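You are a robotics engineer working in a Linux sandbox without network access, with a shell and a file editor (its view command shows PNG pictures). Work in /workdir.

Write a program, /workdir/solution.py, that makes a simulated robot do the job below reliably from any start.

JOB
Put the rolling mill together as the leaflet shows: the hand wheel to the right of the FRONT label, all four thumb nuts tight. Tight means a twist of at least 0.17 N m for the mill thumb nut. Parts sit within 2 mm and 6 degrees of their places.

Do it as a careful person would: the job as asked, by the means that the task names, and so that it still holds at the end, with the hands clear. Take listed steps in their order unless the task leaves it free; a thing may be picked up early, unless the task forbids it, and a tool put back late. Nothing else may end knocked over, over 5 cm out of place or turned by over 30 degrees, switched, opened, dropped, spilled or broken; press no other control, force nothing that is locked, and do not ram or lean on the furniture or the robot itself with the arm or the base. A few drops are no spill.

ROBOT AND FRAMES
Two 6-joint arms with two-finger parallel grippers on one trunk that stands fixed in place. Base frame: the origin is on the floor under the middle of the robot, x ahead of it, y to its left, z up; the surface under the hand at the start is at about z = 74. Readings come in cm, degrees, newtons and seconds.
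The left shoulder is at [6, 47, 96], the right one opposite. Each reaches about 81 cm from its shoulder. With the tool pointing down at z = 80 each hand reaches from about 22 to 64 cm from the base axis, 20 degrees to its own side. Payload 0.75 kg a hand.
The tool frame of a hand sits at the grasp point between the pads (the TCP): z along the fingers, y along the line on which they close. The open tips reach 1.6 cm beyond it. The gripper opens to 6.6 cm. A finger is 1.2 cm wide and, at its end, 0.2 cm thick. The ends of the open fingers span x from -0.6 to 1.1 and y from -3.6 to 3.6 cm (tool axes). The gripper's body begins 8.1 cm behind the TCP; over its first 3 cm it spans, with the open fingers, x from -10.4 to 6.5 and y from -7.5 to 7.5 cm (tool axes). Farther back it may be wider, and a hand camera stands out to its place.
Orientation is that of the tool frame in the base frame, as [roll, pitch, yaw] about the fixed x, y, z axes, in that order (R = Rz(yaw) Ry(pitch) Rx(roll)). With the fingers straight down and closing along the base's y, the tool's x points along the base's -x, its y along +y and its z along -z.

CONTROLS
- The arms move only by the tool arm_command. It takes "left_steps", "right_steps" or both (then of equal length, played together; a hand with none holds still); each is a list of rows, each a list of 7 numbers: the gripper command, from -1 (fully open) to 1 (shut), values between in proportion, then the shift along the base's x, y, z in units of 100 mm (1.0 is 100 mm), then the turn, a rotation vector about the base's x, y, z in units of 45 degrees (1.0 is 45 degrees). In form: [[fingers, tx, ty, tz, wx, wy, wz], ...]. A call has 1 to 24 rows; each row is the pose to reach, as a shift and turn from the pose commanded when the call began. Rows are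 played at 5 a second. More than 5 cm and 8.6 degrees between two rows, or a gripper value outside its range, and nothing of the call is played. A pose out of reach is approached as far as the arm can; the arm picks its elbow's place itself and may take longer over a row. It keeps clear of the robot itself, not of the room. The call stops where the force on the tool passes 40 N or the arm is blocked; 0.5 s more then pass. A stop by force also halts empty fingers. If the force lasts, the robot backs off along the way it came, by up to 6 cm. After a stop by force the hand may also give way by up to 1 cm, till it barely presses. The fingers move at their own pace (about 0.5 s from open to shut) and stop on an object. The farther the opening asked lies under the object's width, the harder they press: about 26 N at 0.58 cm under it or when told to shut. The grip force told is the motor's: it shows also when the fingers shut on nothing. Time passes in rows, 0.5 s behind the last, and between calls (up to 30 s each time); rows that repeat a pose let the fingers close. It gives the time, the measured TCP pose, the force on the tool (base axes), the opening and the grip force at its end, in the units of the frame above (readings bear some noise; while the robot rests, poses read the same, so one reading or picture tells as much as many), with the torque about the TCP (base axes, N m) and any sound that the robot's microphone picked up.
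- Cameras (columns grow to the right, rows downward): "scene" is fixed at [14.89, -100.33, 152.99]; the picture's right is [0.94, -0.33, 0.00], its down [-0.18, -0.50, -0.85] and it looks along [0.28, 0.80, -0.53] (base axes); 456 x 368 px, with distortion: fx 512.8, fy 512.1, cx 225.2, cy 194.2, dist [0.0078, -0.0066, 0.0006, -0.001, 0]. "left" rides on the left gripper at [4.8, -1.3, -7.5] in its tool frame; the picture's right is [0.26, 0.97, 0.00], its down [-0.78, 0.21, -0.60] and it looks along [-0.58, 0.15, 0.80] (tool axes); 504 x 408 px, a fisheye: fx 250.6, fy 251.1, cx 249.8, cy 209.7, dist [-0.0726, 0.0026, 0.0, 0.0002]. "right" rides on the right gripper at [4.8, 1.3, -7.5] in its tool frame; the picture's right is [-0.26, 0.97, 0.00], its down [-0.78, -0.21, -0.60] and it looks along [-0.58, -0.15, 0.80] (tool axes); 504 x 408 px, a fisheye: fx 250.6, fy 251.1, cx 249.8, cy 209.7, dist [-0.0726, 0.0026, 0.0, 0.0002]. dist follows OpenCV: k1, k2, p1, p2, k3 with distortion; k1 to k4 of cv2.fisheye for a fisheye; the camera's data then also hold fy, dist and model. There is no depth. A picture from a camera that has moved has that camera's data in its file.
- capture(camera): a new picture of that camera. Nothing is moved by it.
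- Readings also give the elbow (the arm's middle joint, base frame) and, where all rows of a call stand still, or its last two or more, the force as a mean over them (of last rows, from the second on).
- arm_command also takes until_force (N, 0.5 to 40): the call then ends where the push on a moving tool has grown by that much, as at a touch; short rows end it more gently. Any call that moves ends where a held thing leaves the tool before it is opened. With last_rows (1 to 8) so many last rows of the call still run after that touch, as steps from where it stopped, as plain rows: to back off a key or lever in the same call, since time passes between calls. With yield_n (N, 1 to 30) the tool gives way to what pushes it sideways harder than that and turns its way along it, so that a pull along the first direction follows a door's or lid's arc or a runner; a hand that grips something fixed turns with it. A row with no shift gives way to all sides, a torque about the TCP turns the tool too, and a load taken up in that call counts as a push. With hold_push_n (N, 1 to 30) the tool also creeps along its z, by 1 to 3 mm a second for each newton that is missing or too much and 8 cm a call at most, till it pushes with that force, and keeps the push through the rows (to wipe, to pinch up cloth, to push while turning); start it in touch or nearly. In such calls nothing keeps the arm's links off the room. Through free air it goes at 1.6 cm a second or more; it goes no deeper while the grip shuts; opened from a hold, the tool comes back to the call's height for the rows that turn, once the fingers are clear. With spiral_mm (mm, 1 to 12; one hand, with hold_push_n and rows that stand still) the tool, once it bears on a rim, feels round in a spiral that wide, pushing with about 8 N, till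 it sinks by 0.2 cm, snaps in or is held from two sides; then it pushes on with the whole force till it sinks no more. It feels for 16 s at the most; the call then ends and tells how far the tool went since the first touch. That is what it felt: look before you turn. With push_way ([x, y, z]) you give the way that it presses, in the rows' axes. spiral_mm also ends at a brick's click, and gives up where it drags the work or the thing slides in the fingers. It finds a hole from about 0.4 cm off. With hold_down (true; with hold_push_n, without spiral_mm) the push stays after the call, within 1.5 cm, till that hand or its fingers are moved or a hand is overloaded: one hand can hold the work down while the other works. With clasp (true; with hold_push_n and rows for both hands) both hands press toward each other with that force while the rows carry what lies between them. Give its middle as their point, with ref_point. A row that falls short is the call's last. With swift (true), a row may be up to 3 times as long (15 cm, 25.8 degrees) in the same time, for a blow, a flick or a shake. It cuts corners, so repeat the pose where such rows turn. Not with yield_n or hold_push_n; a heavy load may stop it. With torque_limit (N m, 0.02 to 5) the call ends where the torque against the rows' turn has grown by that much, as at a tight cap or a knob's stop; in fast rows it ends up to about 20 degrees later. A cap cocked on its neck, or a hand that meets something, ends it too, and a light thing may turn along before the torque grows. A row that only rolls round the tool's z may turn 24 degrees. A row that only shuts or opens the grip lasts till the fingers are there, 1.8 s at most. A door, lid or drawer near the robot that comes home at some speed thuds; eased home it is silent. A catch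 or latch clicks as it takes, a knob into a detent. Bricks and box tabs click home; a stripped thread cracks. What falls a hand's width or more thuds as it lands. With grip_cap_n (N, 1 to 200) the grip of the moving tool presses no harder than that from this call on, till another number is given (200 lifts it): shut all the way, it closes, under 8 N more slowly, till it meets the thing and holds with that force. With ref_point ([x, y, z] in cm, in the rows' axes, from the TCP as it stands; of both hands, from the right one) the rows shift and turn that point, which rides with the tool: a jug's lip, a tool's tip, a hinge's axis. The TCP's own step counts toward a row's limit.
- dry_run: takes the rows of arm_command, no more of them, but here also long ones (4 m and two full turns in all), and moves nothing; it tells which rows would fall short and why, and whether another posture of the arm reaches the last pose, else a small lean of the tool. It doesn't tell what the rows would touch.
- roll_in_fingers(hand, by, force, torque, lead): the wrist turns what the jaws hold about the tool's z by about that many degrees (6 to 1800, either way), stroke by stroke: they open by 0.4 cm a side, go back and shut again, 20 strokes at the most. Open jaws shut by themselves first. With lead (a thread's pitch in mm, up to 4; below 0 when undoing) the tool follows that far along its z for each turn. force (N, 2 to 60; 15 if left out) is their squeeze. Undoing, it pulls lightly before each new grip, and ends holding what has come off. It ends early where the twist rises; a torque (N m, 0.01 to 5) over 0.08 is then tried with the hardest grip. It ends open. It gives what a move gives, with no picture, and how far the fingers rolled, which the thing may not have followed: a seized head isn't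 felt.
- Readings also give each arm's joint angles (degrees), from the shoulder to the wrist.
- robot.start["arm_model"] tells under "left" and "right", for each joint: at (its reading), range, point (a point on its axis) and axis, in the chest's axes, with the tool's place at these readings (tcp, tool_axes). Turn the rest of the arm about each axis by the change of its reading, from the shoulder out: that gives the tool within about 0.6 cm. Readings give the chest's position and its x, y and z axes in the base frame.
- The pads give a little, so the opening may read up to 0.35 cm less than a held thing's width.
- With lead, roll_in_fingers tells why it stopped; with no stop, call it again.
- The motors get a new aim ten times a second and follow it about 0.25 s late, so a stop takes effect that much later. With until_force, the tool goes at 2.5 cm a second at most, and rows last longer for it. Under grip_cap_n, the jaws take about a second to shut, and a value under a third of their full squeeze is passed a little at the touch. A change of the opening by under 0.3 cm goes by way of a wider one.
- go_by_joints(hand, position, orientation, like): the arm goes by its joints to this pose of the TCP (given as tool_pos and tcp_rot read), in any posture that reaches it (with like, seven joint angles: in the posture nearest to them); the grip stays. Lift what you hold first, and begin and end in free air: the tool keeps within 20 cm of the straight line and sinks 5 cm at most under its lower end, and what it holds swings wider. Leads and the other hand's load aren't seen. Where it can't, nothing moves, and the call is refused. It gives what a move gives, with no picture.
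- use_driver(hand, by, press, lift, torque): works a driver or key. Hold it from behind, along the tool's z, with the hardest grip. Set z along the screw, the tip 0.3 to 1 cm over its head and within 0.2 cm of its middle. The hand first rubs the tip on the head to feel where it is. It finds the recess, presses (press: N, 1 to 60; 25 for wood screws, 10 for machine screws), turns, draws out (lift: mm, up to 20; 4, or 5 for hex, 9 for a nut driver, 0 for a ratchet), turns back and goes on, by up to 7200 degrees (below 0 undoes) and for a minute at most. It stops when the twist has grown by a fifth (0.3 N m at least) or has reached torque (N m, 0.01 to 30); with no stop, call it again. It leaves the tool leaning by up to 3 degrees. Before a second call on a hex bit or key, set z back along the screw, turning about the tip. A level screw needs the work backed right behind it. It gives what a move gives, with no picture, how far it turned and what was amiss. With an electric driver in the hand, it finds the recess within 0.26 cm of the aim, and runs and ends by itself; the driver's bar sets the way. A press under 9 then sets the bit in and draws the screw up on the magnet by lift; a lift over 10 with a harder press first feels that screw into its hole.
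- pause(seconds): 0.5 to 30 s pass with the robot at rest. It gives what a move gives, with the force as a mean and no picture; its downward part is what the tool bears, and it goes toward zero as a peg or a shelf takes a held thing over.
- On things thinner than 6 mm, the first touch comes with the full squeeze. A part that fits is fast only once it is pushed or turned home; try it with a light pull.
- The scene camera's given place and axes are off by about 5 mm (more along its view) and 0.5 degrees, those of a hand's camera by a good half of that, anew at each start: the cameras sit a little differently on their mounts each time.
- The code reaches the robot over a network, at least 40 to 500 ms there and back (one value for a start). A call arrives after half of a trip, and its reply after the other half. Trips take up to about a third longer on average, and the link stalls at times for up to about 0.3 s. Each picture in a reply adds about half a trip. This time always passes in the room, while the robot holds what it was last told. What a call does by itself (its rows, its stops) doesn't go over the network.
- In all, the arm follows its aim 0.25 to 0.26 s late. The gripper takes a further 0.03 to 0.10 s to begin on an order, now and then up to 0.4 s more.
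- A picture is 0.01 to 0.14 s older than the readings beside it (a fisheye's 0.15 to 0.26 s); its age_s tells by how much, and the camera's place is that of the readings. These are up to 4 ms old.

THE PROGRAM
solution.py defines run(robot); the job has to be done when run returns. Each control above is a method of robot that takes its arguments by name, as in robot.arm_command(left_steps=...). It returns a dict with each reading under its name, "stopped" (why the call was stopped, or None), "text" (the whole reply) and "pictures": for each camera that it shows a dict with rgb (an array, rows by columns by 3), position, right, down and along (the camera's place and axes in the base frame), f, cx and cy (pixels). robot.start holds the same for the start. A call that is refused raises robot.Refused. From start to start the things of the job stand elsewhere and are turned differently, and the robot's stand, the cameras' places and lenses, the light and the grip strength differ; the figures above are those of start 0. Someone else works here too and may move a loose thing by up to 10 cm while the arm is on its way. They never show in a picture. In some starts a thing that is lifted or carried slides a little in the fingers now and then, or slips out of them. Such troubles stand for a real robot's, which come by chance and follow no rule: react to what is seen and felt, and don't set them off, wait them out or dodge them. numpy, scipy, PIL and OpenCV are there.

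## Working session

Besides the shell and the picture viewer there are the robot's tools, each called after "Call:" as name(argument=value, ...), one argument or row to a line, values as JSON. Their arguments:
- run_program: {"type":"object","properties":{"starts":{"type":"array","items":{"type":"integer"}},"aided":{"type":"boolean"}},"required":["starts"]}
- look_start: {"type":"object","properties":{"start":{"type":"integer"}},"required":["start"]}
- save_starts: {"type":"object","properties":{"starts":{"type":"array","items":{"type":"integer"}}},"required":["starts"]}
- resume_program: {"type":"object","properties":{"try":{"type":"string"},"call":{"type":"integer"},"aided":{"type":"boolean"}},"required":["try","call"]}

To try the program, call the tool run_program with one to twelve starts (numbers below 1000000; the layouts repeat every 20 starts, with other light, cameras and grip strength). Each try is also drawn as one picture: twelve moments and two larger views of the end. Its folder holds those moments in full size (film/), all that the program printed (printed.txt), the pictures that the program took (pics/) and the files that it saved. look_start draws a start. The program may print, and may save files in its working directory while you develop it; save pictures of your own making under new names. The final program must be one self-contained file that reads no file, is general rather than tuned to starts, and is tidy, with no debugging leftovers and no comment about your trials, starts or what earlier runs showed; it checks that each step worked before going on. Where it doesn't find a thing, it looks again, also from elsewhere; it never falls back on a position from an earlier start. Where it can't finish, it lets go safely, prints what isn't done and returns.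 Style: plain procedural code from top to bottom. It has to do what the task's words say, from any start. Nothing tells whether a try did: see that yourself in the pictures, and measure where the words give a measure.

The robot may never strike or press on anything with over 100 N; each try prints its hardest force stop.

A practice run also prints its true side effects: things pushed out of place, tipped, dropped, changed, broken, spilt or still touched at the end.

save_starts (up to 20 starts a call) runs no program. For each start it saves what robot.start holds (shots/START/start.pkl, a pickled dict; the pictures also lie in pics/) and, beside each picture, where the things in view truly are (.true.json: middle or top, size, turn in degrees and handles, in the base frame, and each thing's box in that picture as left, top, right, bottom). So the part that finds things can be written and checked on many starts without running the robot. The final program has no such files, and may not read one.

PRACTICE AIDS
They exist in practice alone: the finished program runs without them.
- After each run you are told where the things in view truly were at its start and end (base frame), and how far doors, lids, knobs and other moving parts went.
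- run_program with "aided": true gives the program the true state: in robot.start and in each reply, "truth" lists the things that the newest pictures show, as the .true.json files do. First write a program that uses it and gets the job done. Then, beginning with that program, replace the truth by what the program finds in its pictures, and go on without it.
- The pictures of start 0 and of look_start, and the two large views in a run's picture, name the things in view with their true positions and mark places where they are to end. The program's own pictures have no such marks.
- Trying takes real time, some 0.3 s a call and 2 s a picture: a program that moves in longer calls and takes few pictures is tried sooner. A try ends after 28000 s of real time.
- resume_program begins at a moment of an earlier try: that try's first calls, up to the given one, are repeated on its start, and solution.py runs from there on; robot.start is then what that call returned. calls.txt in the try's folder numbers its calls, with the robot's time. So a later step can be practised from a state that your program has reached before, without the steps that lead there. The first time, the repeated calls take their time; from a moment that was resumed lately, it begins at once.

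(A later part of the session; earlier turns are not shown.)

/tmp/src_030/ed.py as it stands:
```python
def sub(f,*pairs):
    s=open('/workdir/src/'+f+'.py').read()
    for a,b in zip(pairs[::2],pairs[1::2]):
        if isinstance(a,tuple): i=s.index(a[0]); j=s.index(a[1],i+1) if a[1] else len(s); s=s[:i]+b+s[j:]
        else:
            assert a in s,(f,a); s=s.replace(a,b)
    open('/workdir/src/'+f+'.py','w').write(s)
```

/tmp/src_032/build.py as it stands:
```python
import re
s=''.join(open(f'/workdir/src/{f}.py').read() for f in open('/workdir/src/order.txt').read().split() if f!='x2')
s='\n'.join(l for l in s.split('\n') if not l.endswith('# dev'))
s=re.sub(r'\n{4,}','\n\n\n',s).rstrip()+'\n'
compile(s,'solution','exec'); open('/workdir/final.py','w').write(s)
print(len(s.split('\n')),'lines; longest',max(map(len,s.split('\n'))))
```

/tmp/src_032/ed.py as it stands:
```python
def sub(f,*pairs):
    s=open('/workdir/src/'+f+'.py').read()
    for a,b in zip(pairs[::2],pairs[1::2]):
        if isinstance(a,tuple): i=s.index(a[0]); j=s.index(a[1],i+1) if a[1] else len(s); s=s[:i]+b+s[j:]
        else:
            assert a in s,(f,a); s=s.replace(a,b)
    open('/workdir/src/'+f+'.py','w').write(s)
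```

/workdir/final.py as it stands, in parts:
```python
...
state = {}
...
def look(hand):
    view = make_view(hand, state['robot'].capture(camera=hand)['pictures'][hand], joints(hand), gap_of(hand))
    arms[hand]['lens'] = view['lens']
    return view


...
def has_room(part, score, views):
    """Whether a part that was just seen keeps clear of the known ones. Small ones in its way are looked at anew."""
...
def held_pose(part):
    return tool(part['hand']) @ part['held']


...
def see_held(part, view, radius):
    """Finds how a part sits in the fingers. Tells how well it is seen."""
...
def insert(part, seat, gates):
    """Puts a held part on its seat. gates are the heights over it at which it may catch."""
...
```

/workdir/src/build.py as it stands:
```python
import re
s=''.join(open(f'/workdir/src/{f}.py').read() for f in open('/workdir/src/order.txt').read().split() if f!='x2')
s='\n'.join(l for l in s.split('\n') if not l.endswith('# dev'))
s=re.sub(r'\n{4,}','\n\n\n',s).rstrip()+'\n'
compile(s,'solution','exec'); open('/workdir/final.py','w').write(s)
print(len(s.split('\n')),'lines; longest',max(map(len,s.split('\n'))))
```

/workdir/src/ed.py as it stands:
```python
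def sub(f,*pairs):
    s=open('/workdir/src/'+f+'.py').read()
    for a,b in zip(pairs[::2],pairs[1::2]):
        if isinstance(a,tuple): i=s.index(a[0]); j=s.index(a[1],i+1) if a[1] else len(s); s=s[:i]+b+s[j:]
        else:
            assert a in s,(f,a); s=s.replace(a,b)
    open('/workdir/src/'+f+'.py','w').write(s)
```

```bash
cd /workdir; sed -n 326,362p runs/042_start213/out.txt | cut -c1-200; sed -n 338,352p runs/042_start209/out.txt | cut -c1-200; sed -n 1,205p src/p9_plan.py
```

```text
[506 868s] DROPPED yoke 2 9 [58.42 -6.87 80.75]
[507 869s] TROUBLE the yoke slipped from the fingers
[521 900s] find yoke True 0.69 [ 61.83 -13.91  77.24   0.31   0.14  47.61]
[521 900s] LANDED yoke None missing 0 [ 61.83 -13.91  77.24] 0
[521 900s] plan yoke [ 61.83 -13.91  77.24   0.31   0.14  47.61] cost 27.2 right [56.06  5.28 76.15  0.    0.   30.  ] lean 60 60 0.7 4
[523 905s]   pick 0.65 [ 61.88 -14.08  77.2   -0.09   0.06  47.34] [-0.09 -0.15 -0.04 -0.38  0.09 -0.27]
[528 909s]   gap 0.0 0.7
[529 911s] TROUBLE the yoke was missed
[543 936s] find yoke True 0.69 [ 63.08 -12.45  77.1   -2.48  12.12  55.7 ]
[543 936s] LANDED yoke None missing 0 [ 63.08 -12.45  77.  ] 12
[543 936s] plan yoke [ 63.08 -12.45  77.    -2.48  12.12  55.7 ] cost 26.8 right [56.06  5.28 76.15  0.    0.   60.  ] lean 49 60 0.7 4
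[545 941s]   pick 0.63 [ 63.16 -12.56  77.18  -2.41  11.82  55.31] [-0.08 -0.12  0.18 -0.04 -0.28 -0.4 ]
[551 946s]   gap 0.0 0.7
[552 947s] TROUBLE the yoke was missed
[565 972s] find yoke True 0.71 [ 64.3  -11.23  76.54   1.07   7.24  55.23]
[565 972s] LANDED yoke None missing 0 [ 64.3  -11.23  76.44] 7
[565 973s] plan yoke [ 64.3  -11.23  76.44   1.07   7.24  55.23] cost 29.1 right [56.06  5.28 76.15  0.    0.   60.  ] lean 54 60 0.7 4
[567 977s]   pick 0.64 [ 64.27 -11.39  76.5    0.8    7.28  55.06] [-0.15 -0.06  0.05 -0.2   0.15 -0.18]
[575 985s]   held 0.50 [-0.05 -0.01  0.02  0.44  0.16  0.02] 0.76
[576 989s] WIDE 1.14 [-0.04 -1.01  0.19 -0.29  0.48  0.15] [ 41.09  62.99  57.22  89.34  17.86 -96.38] [-10.0, -13.7, 7.8]
[578 992s]   down [-0.01 -0.1   0.06 -0.1  -0.23 -0.22]
[580 997s] plan yoke [56.14  5.22 76.15  0.    0.   60.  ] cost 7.4 left seat lean 15 15 3.0 2
[581 1000s] WIDE 0.76 [ 0.23 -1.5  -0.21 -0.21 -0.13  0.47] [  6.54 -17.59 121.79   4.11  77.38  -1.46] [6.4, 1.8, 1.8]
[585 1007s] WIDE 0.82 [-0.19  0.31  0.61  0.06  0.05  0.  ] [ 42.69  66.45  28.23 -10.17  72.75  11.91] [-13.1, 12.2, 2.0]
[586 1008s]   pick 0.65 [56.29  5.47 76.28  0.49  0.1  60.1 ] [ 0.29  0.    0.13  0.46 -0.15  0.1 ]
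[591 1012s] WIDE 1.06 [-0.01 -0.33 -1.13  0.31  0.52 -0.08] [42.32 71.83 25.66 -9.81 70.99 11.68] [3.0, -4.3, -0.2]
[592 1013s] WIDE 1.09 [-0.01 -0.68 -0.38 -0.08 -0.11  0.15] [42.31 72.37 24.53 -9.76 71.79 11.63] [1.5, -1.7, -3.4]
[593 1013s] WIDE 0.76 [-0.01 -1.38  1.54 -0.06 -1.12  0.08] [42.3  72.55 24.15 -9.73 72.05 11.6 ] [6.7, -6.0, -4.1]
[594 1015s]   gap 0.76 3.0
[595 1016s] TROUBLE the yoke was missed
[601 1026s] WIDE 1.05 [-0.05  0.98  0.22  0.07 -0.31 -0.44] [ 49.74  43.35  41.01  -7.16  97.78 120.72] [-11.2, 12.1, -3.2]
[602 1027s] spot mill 0 0.52 [41.31  8.34 74.79 -0.25 -0.09  1.77]
[603 1029s] WIDE 1.09 [-0.15  0.96 -0.07 -0.25  0.33 -0.1 ] [41.62 49.91 53.41 -7.33 58.81 40.73] [-4.6, 2.8, 2.0]
[612 1044s] find yoke True 0.67 [56.21  5.66 76.33 -0.07 -0.34 60.58]
[612 1044s] LANDED yoke None missing 0 [56.21  5.66 76.15] 0
[612 1044s] plan yoke [56.21  5.66 76.15 -0.   -0.   60.58] cost 7.0 left seat lean 15 15 3.0 2
[614 1047s]   pick 0.67 [56.24  5.55 76.31  0.44 -0.1  60.11] [-0.08 -0.07  0.16  0.31 -0.29 -0.48]
[573 878s] find yoke True 0.73 [53.95 -5.47 76.29  0.14 -0.3   1.05]
[573 878s] LANDED yoke None missing 0 [53.95 -5.47 76.19] 0
[573 879s] plan yoke [53.95 -5.47 76.19  0.14 -0.3   1.05] cost 17.3 left [50.02 44.95 75.35  0.    0.   90.  ] lean 40 40 0.7 3
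[577 888s] WIDE 0.76 [ 0.05  0.25  0.78 -0.24 -0.62  0.52] [ 51.86  62.78  40.26 -19.86  39.28  32.14] [2.7, -2.3, 2.6]
[578 888s]   pick 0.66 [53.72 -5.43 76.3  -0.51  0.25  0.76] [-0.22  0.04  0.11 -0.64  0.55 -0.29]
[583 896s]    !! arm_command stopped in row 4 (left hand): the force on the tool passed its limit at 40 N (the readings are from after the stop); the commanded pose is now the mea []
[583 896s] TROUBLE the arm was stopped on its way
[584 899s]    !! arm_command stopped in row 9 (left hand): the force on the tool passed its limit at 40 N (the readings are from after the stop); the commanded pose is now the mea []
[586 901s]    !! arm_command stopped in row 6 (left hand): the force on the tool passed its limit at 40 N (the readings are from after the stop); the commanded pose is now the mea []
[586 901s] TROUBLE the arm was stopped on its way
[587 904s]    !! arm_command stopped in row 9 (left hand): the force on the tool passed its limit at 40 N (the readings are from after the stop); the commanded pose is now the mea []
[592 910s]   down [ 0.27 -0.44  0.59 -1.05 -0.76 -0.2 ]
[594 915s] WIDE 1.22 [ 0.01  1.32 -0.79  0.21  0.67 -0.03] [ 51.47  61.76  41.39 -18.04  37.78  31.04] [-0.6, 0.0, -5.3]
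[596 916s] WIDE 1.23 [ 0.02  1.03 -0.31 -0.07  0.68  0.01] [ 51.47  61.76  41.39 -18.04  37.78  31.04] [3.1, -4.7, -5.2]
[596 916s] plan yoke [53.72 -5.43 76.3  -0.51  0.25  0.76] cost 8.1 right seat lean 34 35 3.0 2


# ---------------------------------------------------------------- choosing grips
# A grip is the pose of the tool in a part's own axes. Where no one grip suits both the place where a part lies
# and its seat, the part is set down on the way and gripped anew, by either hand.

PLAY, LET_GO = 1.5, 0.6
REGRIP_COST = 4.0
# The tilts, in degrees, from which parts surely drop back onto their feet.
RIGHTING = {'bronze': 22, 'double': 22, 'cap': 22, 'nut': 22, 'gear': 60, 'handle': 35}


def pinches(kind):
    """Where the fingertips may close on a part: point, closing direction, width, cost, and whether it will do to mount it."""
    def around(count):
        return [turn(Z * np.pi * k / count)[0] for k in range(count)]

    if kind in BLOCKS:
        heights = {'bronze': (-0.35,), 'double': (0.4, -0.4), 'cap': (0.6,)}[kind]
        return [(z * Z, Y, 2.45, 0, True) for z in heights] + [((SHAPES[kind]['corners'][:, 2].max() - 0.9) * Z, X, 3.0, 1, False)]
    if kind in ROLLERS:
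        return [(R @ (0, -1.2 * (kind == 'wheel'), -0.5), R @ X, 3.0, 0, True) for R in (turn(a * DEG * Y) for a in range(-30, 31, 6))]
    return {'yoke': [(-1.7 * Z, X, 3.0, 0, True), (-1.12 * Z, X, 3.0, 1, True)]
            + [(0 * Z, axis, 0.7, 5, False) for axis in around(6)],
            'nut': [(-0.25 * Z, axis, 2.35, 0, True) for axis in around(8)]
            + [(0.3 * Z, axis, 2.35, 2, False) for axis in around(8)],
            'gear': [(0.2 * Z, axis, 2.0, 0, True) for axis in around(8)]
            + [(-0.5 * Z, axis, 5.15, 3, False) for axis in around(16)[1::2]],
            'handle': [(-0.7 * Z, turn(a * DEG * Z) @ Y, 1.6, abs(a) / 10, not a) for a in (0, -20, 20)]
            + [(-0.1 * Z + y * Y, X, 1.6, 3, False) for y in (-0.3, 0.3)],
            'frame': [(np.array([-3.9, y, 4.0]), Y, 1.8, 0, True) for y in (4.2, -4.2)]}[kind]


def rough_pinches(kind):
    """Pinches askew and off the middle, for a part that lies awkwardly."""
    chance, rows = np.random.default_rng(1), pinches(kind)
    for point, axis, width, cost, _ in rows * (900 // len(rows)):
        skew, shift = (np.cross(axis, chance.uniform(-size, size, 3)) for size in (32 * DEG, 0.3 * width))
        if nearest(np.array([point + shift]), [faces_of(SHAPES[kind]['corners'])]) < -0.35:
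            yield point + shift, turn(skew) @ axis, width + 1.6 * length(skew), cost + 1 + 5 * length(skew) + 3 * length(shift), False


@functools.cache
def grips_of(kind, source=pinches):
    """All grips on a part, with their widths, their costs and whether they will do to mount it."""
    rows = []
    for point, axis, width, cost, exact in source(kind):
        for closing, angle in itertools.product((axis, -axis), np.arange(0, 360, 5)):
            along = turn(closing * angle * DEG) @ unit(closing * closing[2] - Z)
            rows.append((pose(point, np.c_[np.cross(closing, along), closing, along]) @ pose(-TIPS), width, cost, exact))
    grips, widths, costs, exact = (np.array(column) for column in zip(*rows))
    room = np.concatenate([clearance(grips[k:k + 999], widths[k:k + 999] + PLAY, SHAPES[kind]['cloud'])
                           for k in range(0, len(grips), 999)])
    return [column[room > 0.1] for column in (grips, widths, costs + 4 * np.maximum(0.4 - room, 0), exact)]


def reach_costs(hand, tools, easy_lean):
    """How awkward each of an array of tool poses is, leaving aside other things: infinitely so if out of reach."""
    costs = np.full(len(tools), np.inf)
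    wrists = tools[:, :3, 3] - HAND * tools[:, :3, 2] - SHOULDER[hand]
    down = np.flatnonzero((tools[:, 2, 2] < -0.45) & (length(wrists) < 61.5))
    if len(down):
        T = tools[down]
        q, above = joints_at(hand, T), joints_at(hand, raised(T, 4))
        room = headroom(T)
        cost = ((np.pi - tilt_of(T)) / (easy_lean * DEG)) ** 2 + 0.5 * (q[:, 5] / np.pi) ** 2 + 3 * np.maximum(0.35 - room, 0)
        cost += 1.5 * ~within_limits(q, np.array([5, 2.5, 10, 10, 8, 15]))
        cost += 2.5 * (np.minimum(q[:, 2] / DEG - 52, 0) / easy_lean) ** 2
        costs[down] = np.where(within_limits(q) & within_limits(above, -3) & (room > 0), cost, np.inf)
    return costs


def footprint(kind, T):
    return apply(T, SHAPES[kind]['cloud'])[:, :2]


def lying(kind, spot, R):
    """The pose of a part that touches the ground at a spot."""
    return pose((*spot[:2], floor_under(spot) - (SHAPES[kind]['corners'] @ R[2]).min()), R)


def rests_for(part, rotations, mill):
    """Places on the board, or on the bench beside it, where a part can be set down, with their costs."""
    corners = SHAPES[part['kind']]['corners']
    radius = length(corners[:, :2]).max()
    spots = apply(state['home'], [(x, y, 0) for x in np.arange(0.75 * radius - 18, 10, 1.5) for y in np.arange(-28, 43, 1.5)])
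    costs = 0.04 * length(spots - part['pose'][:3, 3]) + 0.03 * length(spots - mill[:3, 3])
    room = cKDTree(np.vstack([state['lane'], *state['barred']])).query(spots[:, :2])[0] - radius
    for other in parts:
        if other is not part:
            apart = cKDTree(footprint(other['kind'], other['pose'])).query(spots[:, :2])[0] - radius
            yields = (apart < 1.2) & (is_small(other) and not is_small(part))
            costs, room = costs + REGRIP_COST * yields, np.where(yields, room, np.minimum(room, apart))
    costs += 0.6 * np.maximum(4 - room, 0)
    free = (room > 1.4 - 0.1 * radius) & ((inside_board(spots) > 0.75 * radius + 1.2) | (inside_board(spots) < -radius - 2.2))
    chosen = []
    for k in np.argsort(costs):
        if free[k] and all(length(spots[k] - spots[j]) > 4 for j in chosen):
            chosen.append(k)
    return [(lying(part['kind'], spots[k], R), costs[k] + 2 * (abs(R[2]).max() < 0.98)) for k in chosen[:40] for R in rotations]


def lyings(part):
    """The rotations in which to set a part down: upright, or leaning a little as it does. One that has fallen over
    may need to lie on another side first."""
    kind, tilt = part['kind'], tilt_of(part['pose']) / DEG
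    sides = [resting(kind)]
    if kind in FALLS and tilt > (15 if kind in BLOCKS else 35):
        sides.append(turn(RIGHTING[kind] * DEG * unit(np.cross(part['pose'][2, :3] + 0.01 * Y, Z))))
    if kind in FALLS and tilt > 55:
        sides += [turn(way * fall * DEG) for fall in FALLS[kind] for way in (1, -1) if fall.max() <= 90]
    return [turn(Z * yaw * DEG) @ R for R in sides for yaw in np.arange(0, 360, 30)]


def mill_before(kind, T):
    """Points on the mill at T as it is just before the last part of a kind goes in."""
    last = max(k for k, step in enumerate(STEPS) if step[0] == kind)
    built = [('frame', pose())] + [(step[0], step[1][0]) for step in STEPS[:last]]
    return np.vstack([apply(T @ seat, SHAPES[name]['cloud']) for name, seat in built])


def pick_costs(part, grips, widths, own, points=None):
    """How awkward each grip is on a part as it lies, for the better hand."""
    costs = np.minimum(*(reach_costs(hand, part['pose'] @ grips, 35) for hand in SIDE)) + own
    usable = np.argsort(costs)[:1500]
    room = np.zeros(len(costs))
    room[usable] = clearance(part['pose'] @ grips[usable], widths[usable] + PLAY, obstacles(part) if points is None else points)
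    return costs + np.where(room > 0.05, 4 * np.maximum(0.6 - room, 0), np.inf)


def hemmed_in(part, mill):
    """Whether the mill, standing about there, would make a part much harder to pick up."""
    nearer = pose(unit((part['pose'] - mill)[:3, 3] * [1, 1, 0])) @ mill
    beside, alone = (pick_costs(part, *grips_of(part['kind'])[:3], points).min()
                     for points in (mill_before(part['kind'], nearer), np.zeros((0, 3))))
    return beside > alone + 0.3


def plan(part, seats, mill, aside=False, rough=False):
    """The hand, the grip, its width and the pose to bring a part to next, and the seat if that pose is one of the seats.

    mill is where the mill will stand by then. With aside, the part is only to be set down out of the way.
    The more often a step has failed, the more the choice varies."""
    kind = part['kind']
    grips, widths, own, exact = grips_of(kind)
    if rough:
        more = grips_of(kind, rough_pinches)
        best = np.argsort(pick_costs(part, *more[:3]))[:300]
        grips, widths, own, exact = (np.concatenate([a, b[best]]) for a, b in zip(grips_of(kind), more))
    hands, count = list(SIDE), len(grips)
    own = own + np.random.default_rng(state['troubles']).uniform(0, max(state['tries'] - 1, 0), count)
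    points = obstacles(part)
    later = np.vstack([points, mill_before(kind, mill)]) if aside else points

    def costs_at(T, easy_lean):
        return np.concatenate([reach_costs(hand, T @ grips, easy_lean) + own / 2 for hand in hands]).astype(np.float32)

    def check(k):
        around = later if k else points
        if k > len(seats):
            around = around[length(around - places[k][:3, 3]) > length(SHAPES[kind]['corners']).max()]
        usable = np.flatnonzero(costs[k] < np.inf)
        gaps = widths[usable % count] + (LET_GO if 0 < k <= len(seats) else PLAY)
        room = clearance(places[k] @ grips[usable % count], gaps, around)
        costs[k, usable] += np.where(room > 0.05, 4 * np.maximum(0.6 - room, 0), np.inf)
        checked.add(k)

    def cheapest():
        """The cost of the best chain of moves, its first grip and its first goal."""
        while True:
            choices, onward = [], np.where(np.isnan(extras), 0, np.inf).astype(np.float32)
            for _ in range(4):
                total = costs + onward[:, None]
                holding = total.min(0)
                choices.append((holding, total.argmin(0), (costs + holding).argmin(1)))
                onward = np.where(np.isnan(extras), np.inf, (costs + holding).min(1) + extras)
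            totals = [(costs[0] + holding).min() for holding, _, _ in choices]
            moves = int(np.argmin(totals[aside:])) + aside
            chain = [0]
            for _, goals, best_grips in choices[moves::-1]:
                chain.append(goals[best_grips[chain[-1]]])
            if totals[moves] == np.inf or checked.issuperset(chain):
                return totals[moves], choices[moves][2][0], chain[1]
            check(next(k for k in chain if k not in checked))

    places = [part['pose']] + [mill @ seat for seat in seats]
    extras = np.float32([np.inf] + [np.nan] * len(seats))
    costs = np.array([costs_at(places[0], 35)] + [np.where(np.tile(exact, 2), costs_at(T, 16), np.inf) for T in places[1:]])
    checked = set(range(1, len(places))) if aside else set()
    cost, grip, goal = cheapest()
    if cost > REGRIP_COST + 1 + costs[0].min():
        rests = rests_for(part, lyings(part), mill)
        places += [T for T, _ in rests]
        extras = np.float32(np.r_[extras, [REGRIP_COST + extra for _, extra in rests]])
        costs = np.vstack([costs] + [costs_at(T, 35) for T, _ in rests])
        cost, grip, goal = cheapest()
    note('plan', kind, brief(part['pose']), 'cost %.1f' % cost, hands[grip // count], 'seat' if goal <= len(seats) else brief(places[goal]), 'lean %.0f %.0f' % tuple(180 - tilt_of(places[k] @ grips[grip % count]) / DEG for k in (0, goal)), widths[grip % count], len(checked))  # dev
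    if cost > (20 if is_small(part) else 40) and not rough:
        return plan(part, seats, mill, aside, True)
    if cost == np.inf:
        lose(part, 'cannot be gripped as it seems to lie')
    seat = seats[goal - 1] if goal <= len(seats) else None
    return hands[grip // count], grips[grip % count], widths[grip % count], places[goal], seat
```

```bash
cd /workdir/src; export OMP_NUM_THREADS=1 OPENBLAS_NUM_THREADS=1; cat > /tmp/e.py <<'E'
import sys; sys.path.insert(0,'/workdir/src')
from ed import sub
sub('p8_find', """            if score > 0.33 - 0.01 * state['tries'] and has_room(part, score, near):
""", """            if score > (0.26 if kind == 'handle' else 0.33) - 0.01 * state['tries'] and has_room(part, score, near):
""", "'handle': (108 * X, 70 * Y)", "'handle': (107 * X, 70 * Y)")
sub('pa_steps', """    before = held_pose(part)
    if see_held(part, look(hand), 0.5) < 0.2 or (before - part['pose'])[2, 3] > 0.25:
""", """    before, leeway = held_pose(part), 0.04 * max(state['tries'] - 1, 0)
    if see_held(part, look(hand), 0.5) < 0.2 - leeway or (before - part['pose'])[2, 3] > 0.25 + leeway:
""")
E
python3 /tmp/e.py; python3 build.py; cp ../final.py ../solution.py; python3 -c "
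import ast;s=open('/workdir/solution.py').read();ast.parse(s);print(len(s.splitlines()),max(map(len,s.splitlines())))"; grep -n "note(\|# dev\|open(\|checkpoint" ../solution.py; mkdir -p ../versions; cp ../final.py ../versions/v043.py
```

```text
2120 lines; longest 135
2119 135
```

Call:
run_program(
  starts=[220,221,222,223,224,225,226,227],
)

```text
start 220: the program ran to its end; ended at 1718 s after 999 calls; force stops 0; side effects: none; picture: runs/043_start220/film.png
truly, at the start (base frame, cm): bronze bearing block middle [35.1, 28.9, 75.6], turned -172.0 degrees; bronze bearing block middle [51.6, 34.9, 74.8], turned 74.0 degrees; hand wheel roller middle [55.4, 23.1, 77.9], turned -90.0 degrees; double bearing block middle [40.4, 28.2, 76.3], turned 121.0 degrees; double bearing block middle [59.8, 36.6, 75.5], turned -94.0 degrees; plain roller middle [62.7, 24.0, 77.9], turned -90.0 degrees; blue bearing cap middle [47.0, 15.2, 76.0], turned 28.0 degrees; blue bearing cap middle [72.6, 27.3, 75.2], turned -128.0 degrees; mill yoke middle [65.5, -18.4, 76.5], turned 170.0 degrees; adjusting gear middle [42.8, -15.4, 75.8], turned -89.0 degrees; adjusting gear middle [51.8, -28.1, 75.6], turned 18.0 degrees; gap handle middle [32.9, -4.1, 76.4], turned 97.0 degrees; mill thumb nut middle [40.1, 20.6, 75.5], turned 104.0 degrees; mill thumb nut middle [40.0, 3.2, 75.5], turned -90.0 degrees; mill thumb nut middle [40.1, -1.7, 75.5], turned -130.0 degrees; mill thumb nut middle [40.0, -8.4, 75.5], turned -90.0 degrees
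truly, at the end (base frame, cm): hand wheel roller middle [52.7, 2.0, 79.7], turned -96.0 degrees; double bearing block middle [52.3, -1.2, 81.3], turned 84.0 degrees; plain roller middle [52.8, 2.9, 82.8], turned -96.0 degrees; blue bearing cap middle [52.3, -1.2, 84.1], turned 84.0 degrees; mill yoke middle [52.8, 2.9, 86.7], turned -95.0 degrees; adjusting gear middle [52.4, -1.2, 87.4], turned -129.0 degrees; adjusting gear middle [53.2, 7.2, 87.4], turned 140.0 degrees; gap handle middle [52.8, 3.0, 88.8], turned 84.0 degrees; mill thumb nut middle [57.5, 6.7, 86.9], turned 63.0 degrees; mill thumb nut middle [48.9, 7.5, 86.9], turned -120.0 degrees; mill thumb nut middle [56.7, -1.7, 86.9], turned 82.0 degrees; mill thumb nut middle [48.1, -0.8, 86.9], turned -107.0 degrees
Trying again, because the double was missed.
Trying again, because the nut is not seen on its seat.
The mill is assembled.

start 221: the program ran to its end; ended at 2246 s after 1165 calls; force stops 0; side effects: mill frame was pushed out of place; picture: runs/043_start221/film.png
truly, at the start (base frame, cm): bronze bearing block middle [35.2, -3.4, 75.6], turned 102.0 degrees; bronze bearing block middle [51.2, 39.7, 74.8], turned 23.0 degrees; hand wheel roller middle [55.4, 23.1, 77.9], turned -90.0 degrees; double bearing block middle [33.0, 6.9, 75.9], turned 85.0 degrees; double bearing block middle [70.0, 18.2, 75.2], turned -169.0 degrees; plain roller middle [62.7, 24.0, 77.9], turned -90.0 degrees; blue bearing cap middle [37.5, 14.8, 76.0], turned -145.0 degrees; blue bearing cap middle [51.4, 34.1, 75.7], turned 17.0 degrees; mill yoke middle [58.6, -19.3, 77.1], turned -160.0 degrees; adjusting gear middle [44.3, 17.7, 75.8], turned -63.0 degrees; adjusting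 gear middle [44.5, -29.9, 75.0], turned 111.0 degrees; gap handle middle [35.8, -28.3, 76.9], turned -7.0 degrees; mill thumb nut middle [40.0, 9.0, 75.5], turned -90.0 degrees; mill thumb nut middle [40.0, 3.2, 75.5], turned -90.0 degrees; mill thumb nut middle [40.0, -2.6, 75.5], turned -90.0 degrees; mill thumb nut middle [38.9, -8.6, 75.5], turned 172.0 degrees
truly, at the end (base frame, cm): bronze bearing block middle [40.1, 13.9, 79.0], turned 93.0 degrees; hand wheel roller middle [40.3, 8.7, 79.7], turned -87.0 degrees; double bearing block middle [40.5, 5.4, 81.3], turned 93.0 degrees; double bearing block middle [40.1, 13.9, 81.3], turned -87.0 degrees; plain roller middle [40.3, 9.5, 82.8], turned -87.0 degrees; blue bearing cap middle [40.0, 13.8, 85.7], turned 3.0 degrees; blue bearing cap middle [40.5, 5.4, 84.1], turned 93.0 degrees; mill yoke middle [58.6, -19.3, 77.1], turned -160.0 degrees; adjusting gear middle [42.5, 24.3, 75.8], turned -67.0 degrees; adjusting gear middle [44.5, -29.9, 75.0], turned 111.0 degrees; gap handle middle [35.8, -28.4, 76.9], turned -6.0 degrees; mill thumb nut middle [46.1, 30.5, 75.5], turned -96.0 degrees; mill thumb nut middle [37.1, 30.4, 75.5], turned -64.0 degrees; mill thumb nut middle [37.1, -3.6, 75.5], turned -179.0 degrees; mill thumb nut middle [38.9, -8.6, 75.5], turned 172.0 degrees; mill frame middle [40.3, 9.6, 81.1], turned -87.0 degrees
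Trying again, because the nut is not where it was.
Trying again, because the double slipped from the fingers.
Trying again, because the cap slipped from the fingers.
Trying again, because the cap slipped from the fingers.
Trying again, because the cap does not go in.
Trying again, because the cap does not go in.
Trying again, because the cap is not seen on its seat.
Trying again, because a cap was not found.
Trying again, because a cap was not found.
Trying again, because a cap was not found.
Trying again, because a cap was not found.
Trying again, because a cap was not found.
Not done: mounting a cap, mounting a yoke, mounting a nut, mounting a nut, mounting a nut, mounting a nut, tightening a nut, tightening a nut, tightening a nut, tightening a nut, mounting a gear, mounting a gear, mounting the handle, putting the mill back.

start 222: the program ran to its end; ended at 2640 s after 1449 calls; force stops 2, the hardest at 40 N; side effects: none; picture: runs/043_start222/film.png
truly, at the start (base frame, cm): bronze bearing block middle [46.0, 42.3, 74.8], turned 164.0 degrees; bronze bearing block middle [72.9, 22.9, 75.3], turned -169.0 degrees; hand wheel roller middle [60.4, 28.1, 77.9], turned -90.0 degrees; double bearing block middle [37.9, 28.7, 75.5], turned 3.0 degrees; double bearing block middle [37.7, -0.3, 75.5], turned -104.0 degrees; plain roller middle [67.7, 29.0, 77.9], turned -90.0 degrees; blue bearing cap middle [62.1, 42.7, 75.2], turned -52.0 degrees; blue bearing cap middle [49.5, -0.9, 76.0], turned -74.0 degrees; mill yoke middle [65.8, -21.3, 76.5], turned -34.0 degrees; adjusting gear middle [38.3, -16.8, 75.5], turned 85.0 degrees; adjusting gear middle [45.2, -26.9, 75.0], turned -20.0 degrees; gap handle middle [53.8, -15.6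, 77.2], turned -93.0 degrees; mill thumb nut middle [44.6, 15.3, 75.5], turned -113.0 degrees; mill thumb nut middle [45.0, 8.2, 75.5], turned -90.0 degrees; mill thumb nut middle [45.0, 2.4, 75.5], turned -90.0 degrees; mill thumb nut middle [43.7, -5.8, 75.5], turned 110.0 degrees
truly, at the end (base frame, cm): hand wheel roller middle [56.8, 7.0, 79.7], turned -99.0 degrees; double bearing block middle [56.3, 3.8, 81.3], turned -99.0 degrees; plain roller middle [56.9, 7.9, 82.8], turned -99.0 degrees; blue bearing cap middle [56.3, 3.8, 84.1], turned 81.0 degrees; mill yoke middle [57.0, 7.9, 86.7], turned -98.0 degrees; adjusting gear middle [56.4, 3.7, 87.4], turned -43.0 degrees; adjusting gear middle [57.6, 12.0, 87.4], turned 25.0 degrees; gap handle middle [57.0, 7.9, 88.8], turned -96.0 degrees; mill thumb nut middle [53.4, 12.7, 86.9], turned -162.0 degrees; mill thumb nut middle [61.9, 11.4, 86.9], turned -121.0 degrees; mill thumb nut middle [52.1, 4.4, 86.9], turned -112.0 degrees; mill thumb nut middle [60.6, 3.1, 86.9], turned -43.0 degrees
Trying again, because the nut slipped from the fingers.
Trying again, because the cap is not where it was.
Trying again, because the arm was stopped on its way.
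Trying again, because the arm was stopped on its way.
Trying again, because the mill is not where it was.
Trying again, because the cap slipped from the fingers.
Trying again, because the cap slipped from the fingers.
Trying again, because the yoke slipped from the fingers.
Trying again, because the nut slipped from the fingers.
Trying again, because the gear slipped from the fingers.
Trying again, because the gear slipped from the fingers.
Trying again, because the handle slipped from the fingers.
The mill is assembled.

start 223: the program ran to its end; ended at 1905 s after 1101 calls; force stops 0; side effects: none; picture: runs/043_start223/film.png
truly, at the start (base frame, cm): bronze bearing block middle [43.0, 37.7, 74.8], turned 54.0 degrees; bronze bearing block middle [44.9, 18.8, 75.6], turned 0.0 degrees; hand wheel roller middle [55.4, 23.1, 77.9], turned -90.0 degrees; double bearing block middle [34.6, 24.4, 76.0], turned 75.0 degrees; double bearing block middle [50.5, 41.6, 75.5], turned -24.0 degrees; plain roller middle [62.7, 24.0, 77.9], turned -90.0 degrees; blue bearing cap middle [35.4, -1.7, 76.0], turned -163.0 degrees; blue bearing cap middle [68.5, 20.4, 75.6], turned -28.0 degrees; mill yoke middle [62.9, -13.3, 77.1], turned 6.0 degrees; adjusting gear middle [33.7, -13.9, 75.5], turned -3.0 degrees; adjusting gear middle [50.2, -32.5, 75.0], turned -44.0 degrees; gap handle middle [46.8, -22.3, 77.2], turned 95.0 degrees; mill thumb nut middle [38.1, 14.1, 75.5], turned -27.0 degrees; mill thumb nut middle [39.4, 5.1, 75.5], turned -38.0 degrees; mill thumb nut middle [40.0, -2.6, 75.5], turned -90.0 degrees; mill thumb nut middle [40.0, -8.4, 75.5], turned -90.0 degrees
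truly, at the end (base frame, cm): bronze bearing block middle [53.6, 7.1, 79.0], turned -95.0 degrees; hand wheel roller middle [53.1, 2.0, 79.7], turned -95.0 degrees; double bearing block middle [52.8, -1.3, 81.3], turned 85.0 degrees; double bearing block middle [53.5, 7.1, 81.3], turned -95.0 degrees; plain roller middle [53.2, 2.9, 82.8], turned -95.0 degrees; blue bearing cap middle [52.8, -1.3, 84.1], turned -95.0 degrees; blue bearing cap middle [53.5, 7.0, 84.1], turned -95.0 degrees; mill yoke middle [53.3, 3.0, 86.7], turned 85.0 degrees; adjusting gear middle [52.9, -1.2, 87.4], turned -129.0 degrees; adjusting gear middle [53.6, 7.1, 87.4], turned 97.0 degrees; gap handle middle [53.2, 3.0, 88.8], turned -96.0 degrees; mill thumb nut middle [49.3, 7.4, 86.9], turned -11.0 degrees; mill thumb nut middle [57.8, 6.7, 86.9], turned 117.0 degrees; mill thumb nut middle [57.1, -1.7, 86.9], turned -170.0 degrees; mill thumb nut middle [48.5, -0.9, 86.9], turned -133.0 degrees
Trying again, because the bronze slipped from the fingers.
Trying again, because the nut is not where it was.
Trying again, because the nut slipped from the fingers.
Trying again, because the nut slipped from the fingers.
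The mill is assembled.

start 224: the program ran to its end; ended at 1613 s after 988 calls; force stops 0; side effects: none; picture: runs/043_start224/film.png
truly, at the start (base frame, cm): bronze bearing block middle [30.1, 32.3, 75.6], turned 133.0 degrees; bronze bearing block middle [63.0, 33.2, 75.2], turned 178.0 degrees; hand wheel roller middle [50.4, 28.1, 77.9], turned -90.0 degrees; double bearing block middle [56.1, 39.7, 75.9], turned -73.0 degrees; double bearing block middle [26.9, 25.7, 75.5], turned 3.0 degrees; plain roller middle [57.7, 29.0, 77.9], turned -90.0 degrees; blue bearing cap middle [54.5, -3.4, 76.0], turned -120.0 degrees; blue bearing cap middle [30.2, 39.6, 75.6], turned -61.0 degrees; mill yoke middle [47.8, -22.4, 76.3], turned -79.0 degrees; adjusting gear middle [29.5, 10.9, 75.7], turned -85.0 degrees; adjusting gear middle [27.6, -3.8, 75.4], turned 66.0 degrees; gap handle middle [34.1, -17.4, 77.2], turned 53.0 degrees; mill thumb nut middle [34.9, 16.8, 75.5], turned -148.0 degrees; mill thumb nut middle [35.0, 8.2, 75.5], turned -90.0 degrees; mill thumb nut middle [35.0, 2.4, 75.5], turned -90.0 degrees; mill thumb nut middle [35.0, -3.4, 75.5], turned -90.0 degrees
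truly, at the end (base frame, cm): hand wheel roller middle [48.4, 7.2, 79.7], turned -91.0 degrees; double bearing block middle [48.3, 3.9, 81.3], turned 88.0 degrees; plain roller middle [48.4, 8.2, 82.8], turned -92.0 degrees; blue bearing cap middle [48.3, 3.9, 84.1], turned -92.0 degrees; mill yoke middle [48.5, 8.2, 86.7], turned -91.0 degrees; adjusting gear middle [48.3, 4.0, 87.4], turned -125.0 degrees; adjusting gear middle [48.5, 12.4, 87.4], turned 124.0 degrees; gap handle middle [48.4, 8.2, 88.8], turned 90.0 degrees; mill thumb nut middle [44.2, 12.4, 86.9], turned 180.0 degrees; mill thumb nut middle [52.8, 12.2, 86.9], turned -55.0 degrees; mill thumb nut middle [52.6, 3.8, 86.9], turned 171.0 degrees; mill thumb nut middle [44.0, 4.0, 86.9], turned -103.0 degrees
Trying again, because the double slipped from the fingers.
Trying again, because the gear slipped from the fingers.
Trying again, because the gear slipped from the fingers.
The mill is assembled.

start 225: the program ran to its end; ended at 1986 s after 1171 calls; force stops 0; side effects: none; picture: runs/043_start225/film.png
truly, at the start (base frame, cm): bronze bearing block middle [30.9, 31.4, 75.6], turned 143.0 degrees; bronze bearing block middle [43.8, 22.2, 75.6], turned -76.0 degrees; hand wheel roller middle [50.4, 28.1, 77.9], turned -90.0 degrees; double bearing block middle [63.5, 32.0, 75.9], turned 166.0 degrees; double bearing block middle [28.3, 17.1, 76.0], turned -56.0 degrees; plain roller middle [57.7, 29.0, 77.9], turned -90.0 degrees; blue bearing cap middle [28.1, 7.8, 75.6], turned 157.0 degrees; blue bearing cap middle [61.5, 9.9, 76.0], turned -26.0 degrees; mill yoke middle [55.6, -21.8, 76.4], turned 122.0 degrees; adjusting gear middle [34.0,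 -25.4, 75.0], turned -118.0 degrees; adjusting gear middle [61.6, -6.6, 75.8], turned 92.0 degrees; gap handle middle [31.3, -15.9, 77.2], turned -156.0 degrees; mill thumb nut middle [35.5, 23.8, 75.5], turned 73.0 degrees; mill thumb nut middle [35.0, 8.2, 75.5], turned -90.0 degrees; mill thumb nut middle [35.0, 2.4, 75.5], turned -90.0 degrees; mill thumb nut middle [35.0, -3.4, 75.5], turned -90.0 degrees
truly, at the end (base frame, cm): hand wheel roller middle [47.1, 7.4, 79.7], turned -93.0 degrees; double bearing block middle [47.0, 4.1, 81.3], turned -93.0 degrees; plain roller middle [47.2, 8.3, 82.8], turned -93.0 degrees; blue bearing cap middle [47.0, 4.1, 84.1], turned -93.0 degrees; mill yoke middle [47.2, 8.2, 86.7], turned -93.0 degrees; adjusting gear middle [47.4, 12.5, 87.4], turned -60.0 degrees; adjusting gear middle [47.0, 4.1, 87.4], turned 76.0 degrees; gap handle middle [47.2, 8.3, 88.8], turned -92.0 degrees; mill thumb nut middle [51.7, 12.3, 86.9], turned 106.0 degrees; mill thumb nut middle [43.1, 12.7, 86.9], turned -84.0 degrees; mill thumb nut middle [42.7, 4.3, 86.9], turned -75.0 degrees; mill thumb nut middle [51.3, 3.9, 86.9], turned -91.0 degrees; mill frame middle [47.2, 8.3, 81.1], turned -93.0 degrees
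Trying again, because the nut slipped from the fingers.
Trying again, because the yoke slipped from the fingers.
Trying again, because the yoke does not go in.
Trying again, because the nut is not where it was.
Trying again, because the gear does not sit right.
The mill is assembled.

start 226: the program ran to its end; ended at 2237 s after 1067 calls; force stops 0; side effects: none; picture: runs/043_start226/film.png
truly, at the start (base frame, cm): bronze bearing block middle [41.2, 23.3, 75.6], turned 58.0 degrees; bronze bearing block middle [46.2, 32.4, 75.6], turned 125.0 degrees; hand wheel roller middle [55.4, 23.1, 77.9], turned -90.0 degrees; double bearing block middle [33.8, 22.1, 76.0], turned -111.0 degrees; double bearing block middle [59.9, 34.8, 75.9], turned 63.0 degrees; plain roller middle [62.7, 24.0, 77.9], turned -90.0 degrees; blue bearing cap middle [45.9, 17.5, 76.0], turned 174.0 degrees; blue bearing cap middle [70.6, 25.3, 75.2], turned -137.0 degrees; mill yoke middle [62.3, -21.1, 77.1], turned -165.0 degrees; adjusting gear middle [32.7, -17.2, 75.4], turned -43.0 degrees; adjusting gear middle [34.6, -3.9, 75.7], turned 89.0 degrees; gap handle middle [50.3, -22.4, 77.2], turned -45.0 degrees; mill thumb nut middle [40.0, 9.0, 75.5], turned -90.0 degrees; mill thumb nut middle [40.0, 3.2, 75.5], turned -90.0 degrees; mill thumb nut middle [40.0, -2.6, 75.5], turned -90.0 degrees; mill thumb nut middle [40.5, -11.0, 75.5], turned -33.0 degrees
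truly, at the end (base frame, cm): mill yoke middle [52.2, 3.2, 86.7], turned -97.0 degrees; adjusting gear middle [52.7, 7.4, 87.4], turned -19.0 degrees; adjusting gear middle [51.6, -0.9, 87.4], turned 72.0 degrees; gap handle middle [52.2, 3.2, 88.8], turned -97.0 degrees; mill thumb nut middle [48.3, 7.8, 86.9], turned -109.0 degrees; mill thumb nut middle [56.9, 6.8, 86.9], turned -98.0 degrees; mill thumb nut middle [55.9, -1.6, 86.9], turned -164.0 degrees; mill thumb nut middle [47.3, -0.5, 86.9], turned -39.0 degrees
Trying again, because the cap was missed.
Trying again, because the gear does not sit right.
The mill is assembled.

start 227: the program ran to its end; ended at 2001 s after 1050 calls; force stops 0; side effects: none; picture: runs/043_start227/film.png
truly, at the start (base frame, cm): bronze bearing block middle [39.7, 25.0, 75.6], turned 145.0 degrees; bronze bearing block middle [63.4, 8.3, 75.6], turned -17.0 degrees; hand wheel roller middle [55.4, 23.1, 77.9], turned -90.0 degrees; double bearing block middle [35.2, -10.2, 76.3], turned 170.0 degrees; double bearing block middle [44.4, 14.0, 76.3], turned -70.0 degrees; plain roller middle [62.7, 24.0, 77.9], turned -90.0 degrees; blue bearing cap middle [63.9, 38.7, 75.2], turned -154.0 degrees; blue bearing cap middle [47.7, 40.7, 75.2], turned 47.0 degrees; mill yoke middle [64.5, -24.0, 76.6], turned 88.0 degrees; adjusting gear middle [50.9, -11.7, 75.8], turned 20.0 degrees; adjusting gear middle [51.0, -24.2, 75.8], turned -1.0 degrees; gap handle middle [36.8, -24.4, 77.2], turned 170.0 degrees; mill thumb nut middle [42.0, 8.4, 75.5], turned -166.0 degrees; mill thumb nut middle [40.0, 3.2, 75.5], turned -90.0 degrees; mill thumb nut middle [40.0, -2.6, 75.5], turned -90.0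 degrees; mill thumb nut middle [41.3, -11.3, 75.5], turned 157.0 degrees
truly, at the end (base frame, cm): hand wheel roller middle [51.9, 2.1, 79.7], turned -99.0 degrees; double bearing block middle [51.4, -1.1, 81.3], turned -99.0 degrees; plain roller middle [52.0, 3.1, 82.8], turned -99.0 degrees; blue bearing cap middle [51.4, -1.1, 84.1], turned 82.0 degrees; mill yoke middle [52.0, 3.1, 86.7], turned 82.0 degrees; adjusting gear middle [51.4, -1.0, 87.4], turned -20.0 degrees; adjusting gear middle [52.5, 7.3, 87.4], turned -110.0 degrees; gap handle middle [52.0, 3.1, 88.8], turned 82.0 degrees; mill thumb nut middle [48.4, 7.8, 86.9], turned 163.0 degrees; mill thumb nut middle [56.9, 6.6, 86.9], turned -79.0 degrees; mill thumb nut middle [55.7, -1.7, 86.9], turned 27.0 degrees; mill thumb nut middle [47.2, -0.5, 86.9], turned 121.0 degrees
The mill is assembled.
```

```bash
cd /workdir; ls runs/043_start221; ls runs/043_start221/pics | wc -l; ls runs/043_start221/pics | tail -5; sed -n 1,6p runs/043_start221/calls.txt | cut -c1-250; grep -n -i "thud\|heard" runs/043_start221/calls.txt | cut -c1-200 | head
```

```text
calls.txt
film
film.png
pics
printed.txt
solution.py
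632
995_left.png
997_left.json
997_left.png
999_left.json
999_left.png
1 0.9 s go_by_joints
2 1.8 s go_by_joints
3 5.1 s arm_command
4 6.8 s arm_command
5 7.1 s capture
6 9.0 s arm_command
```

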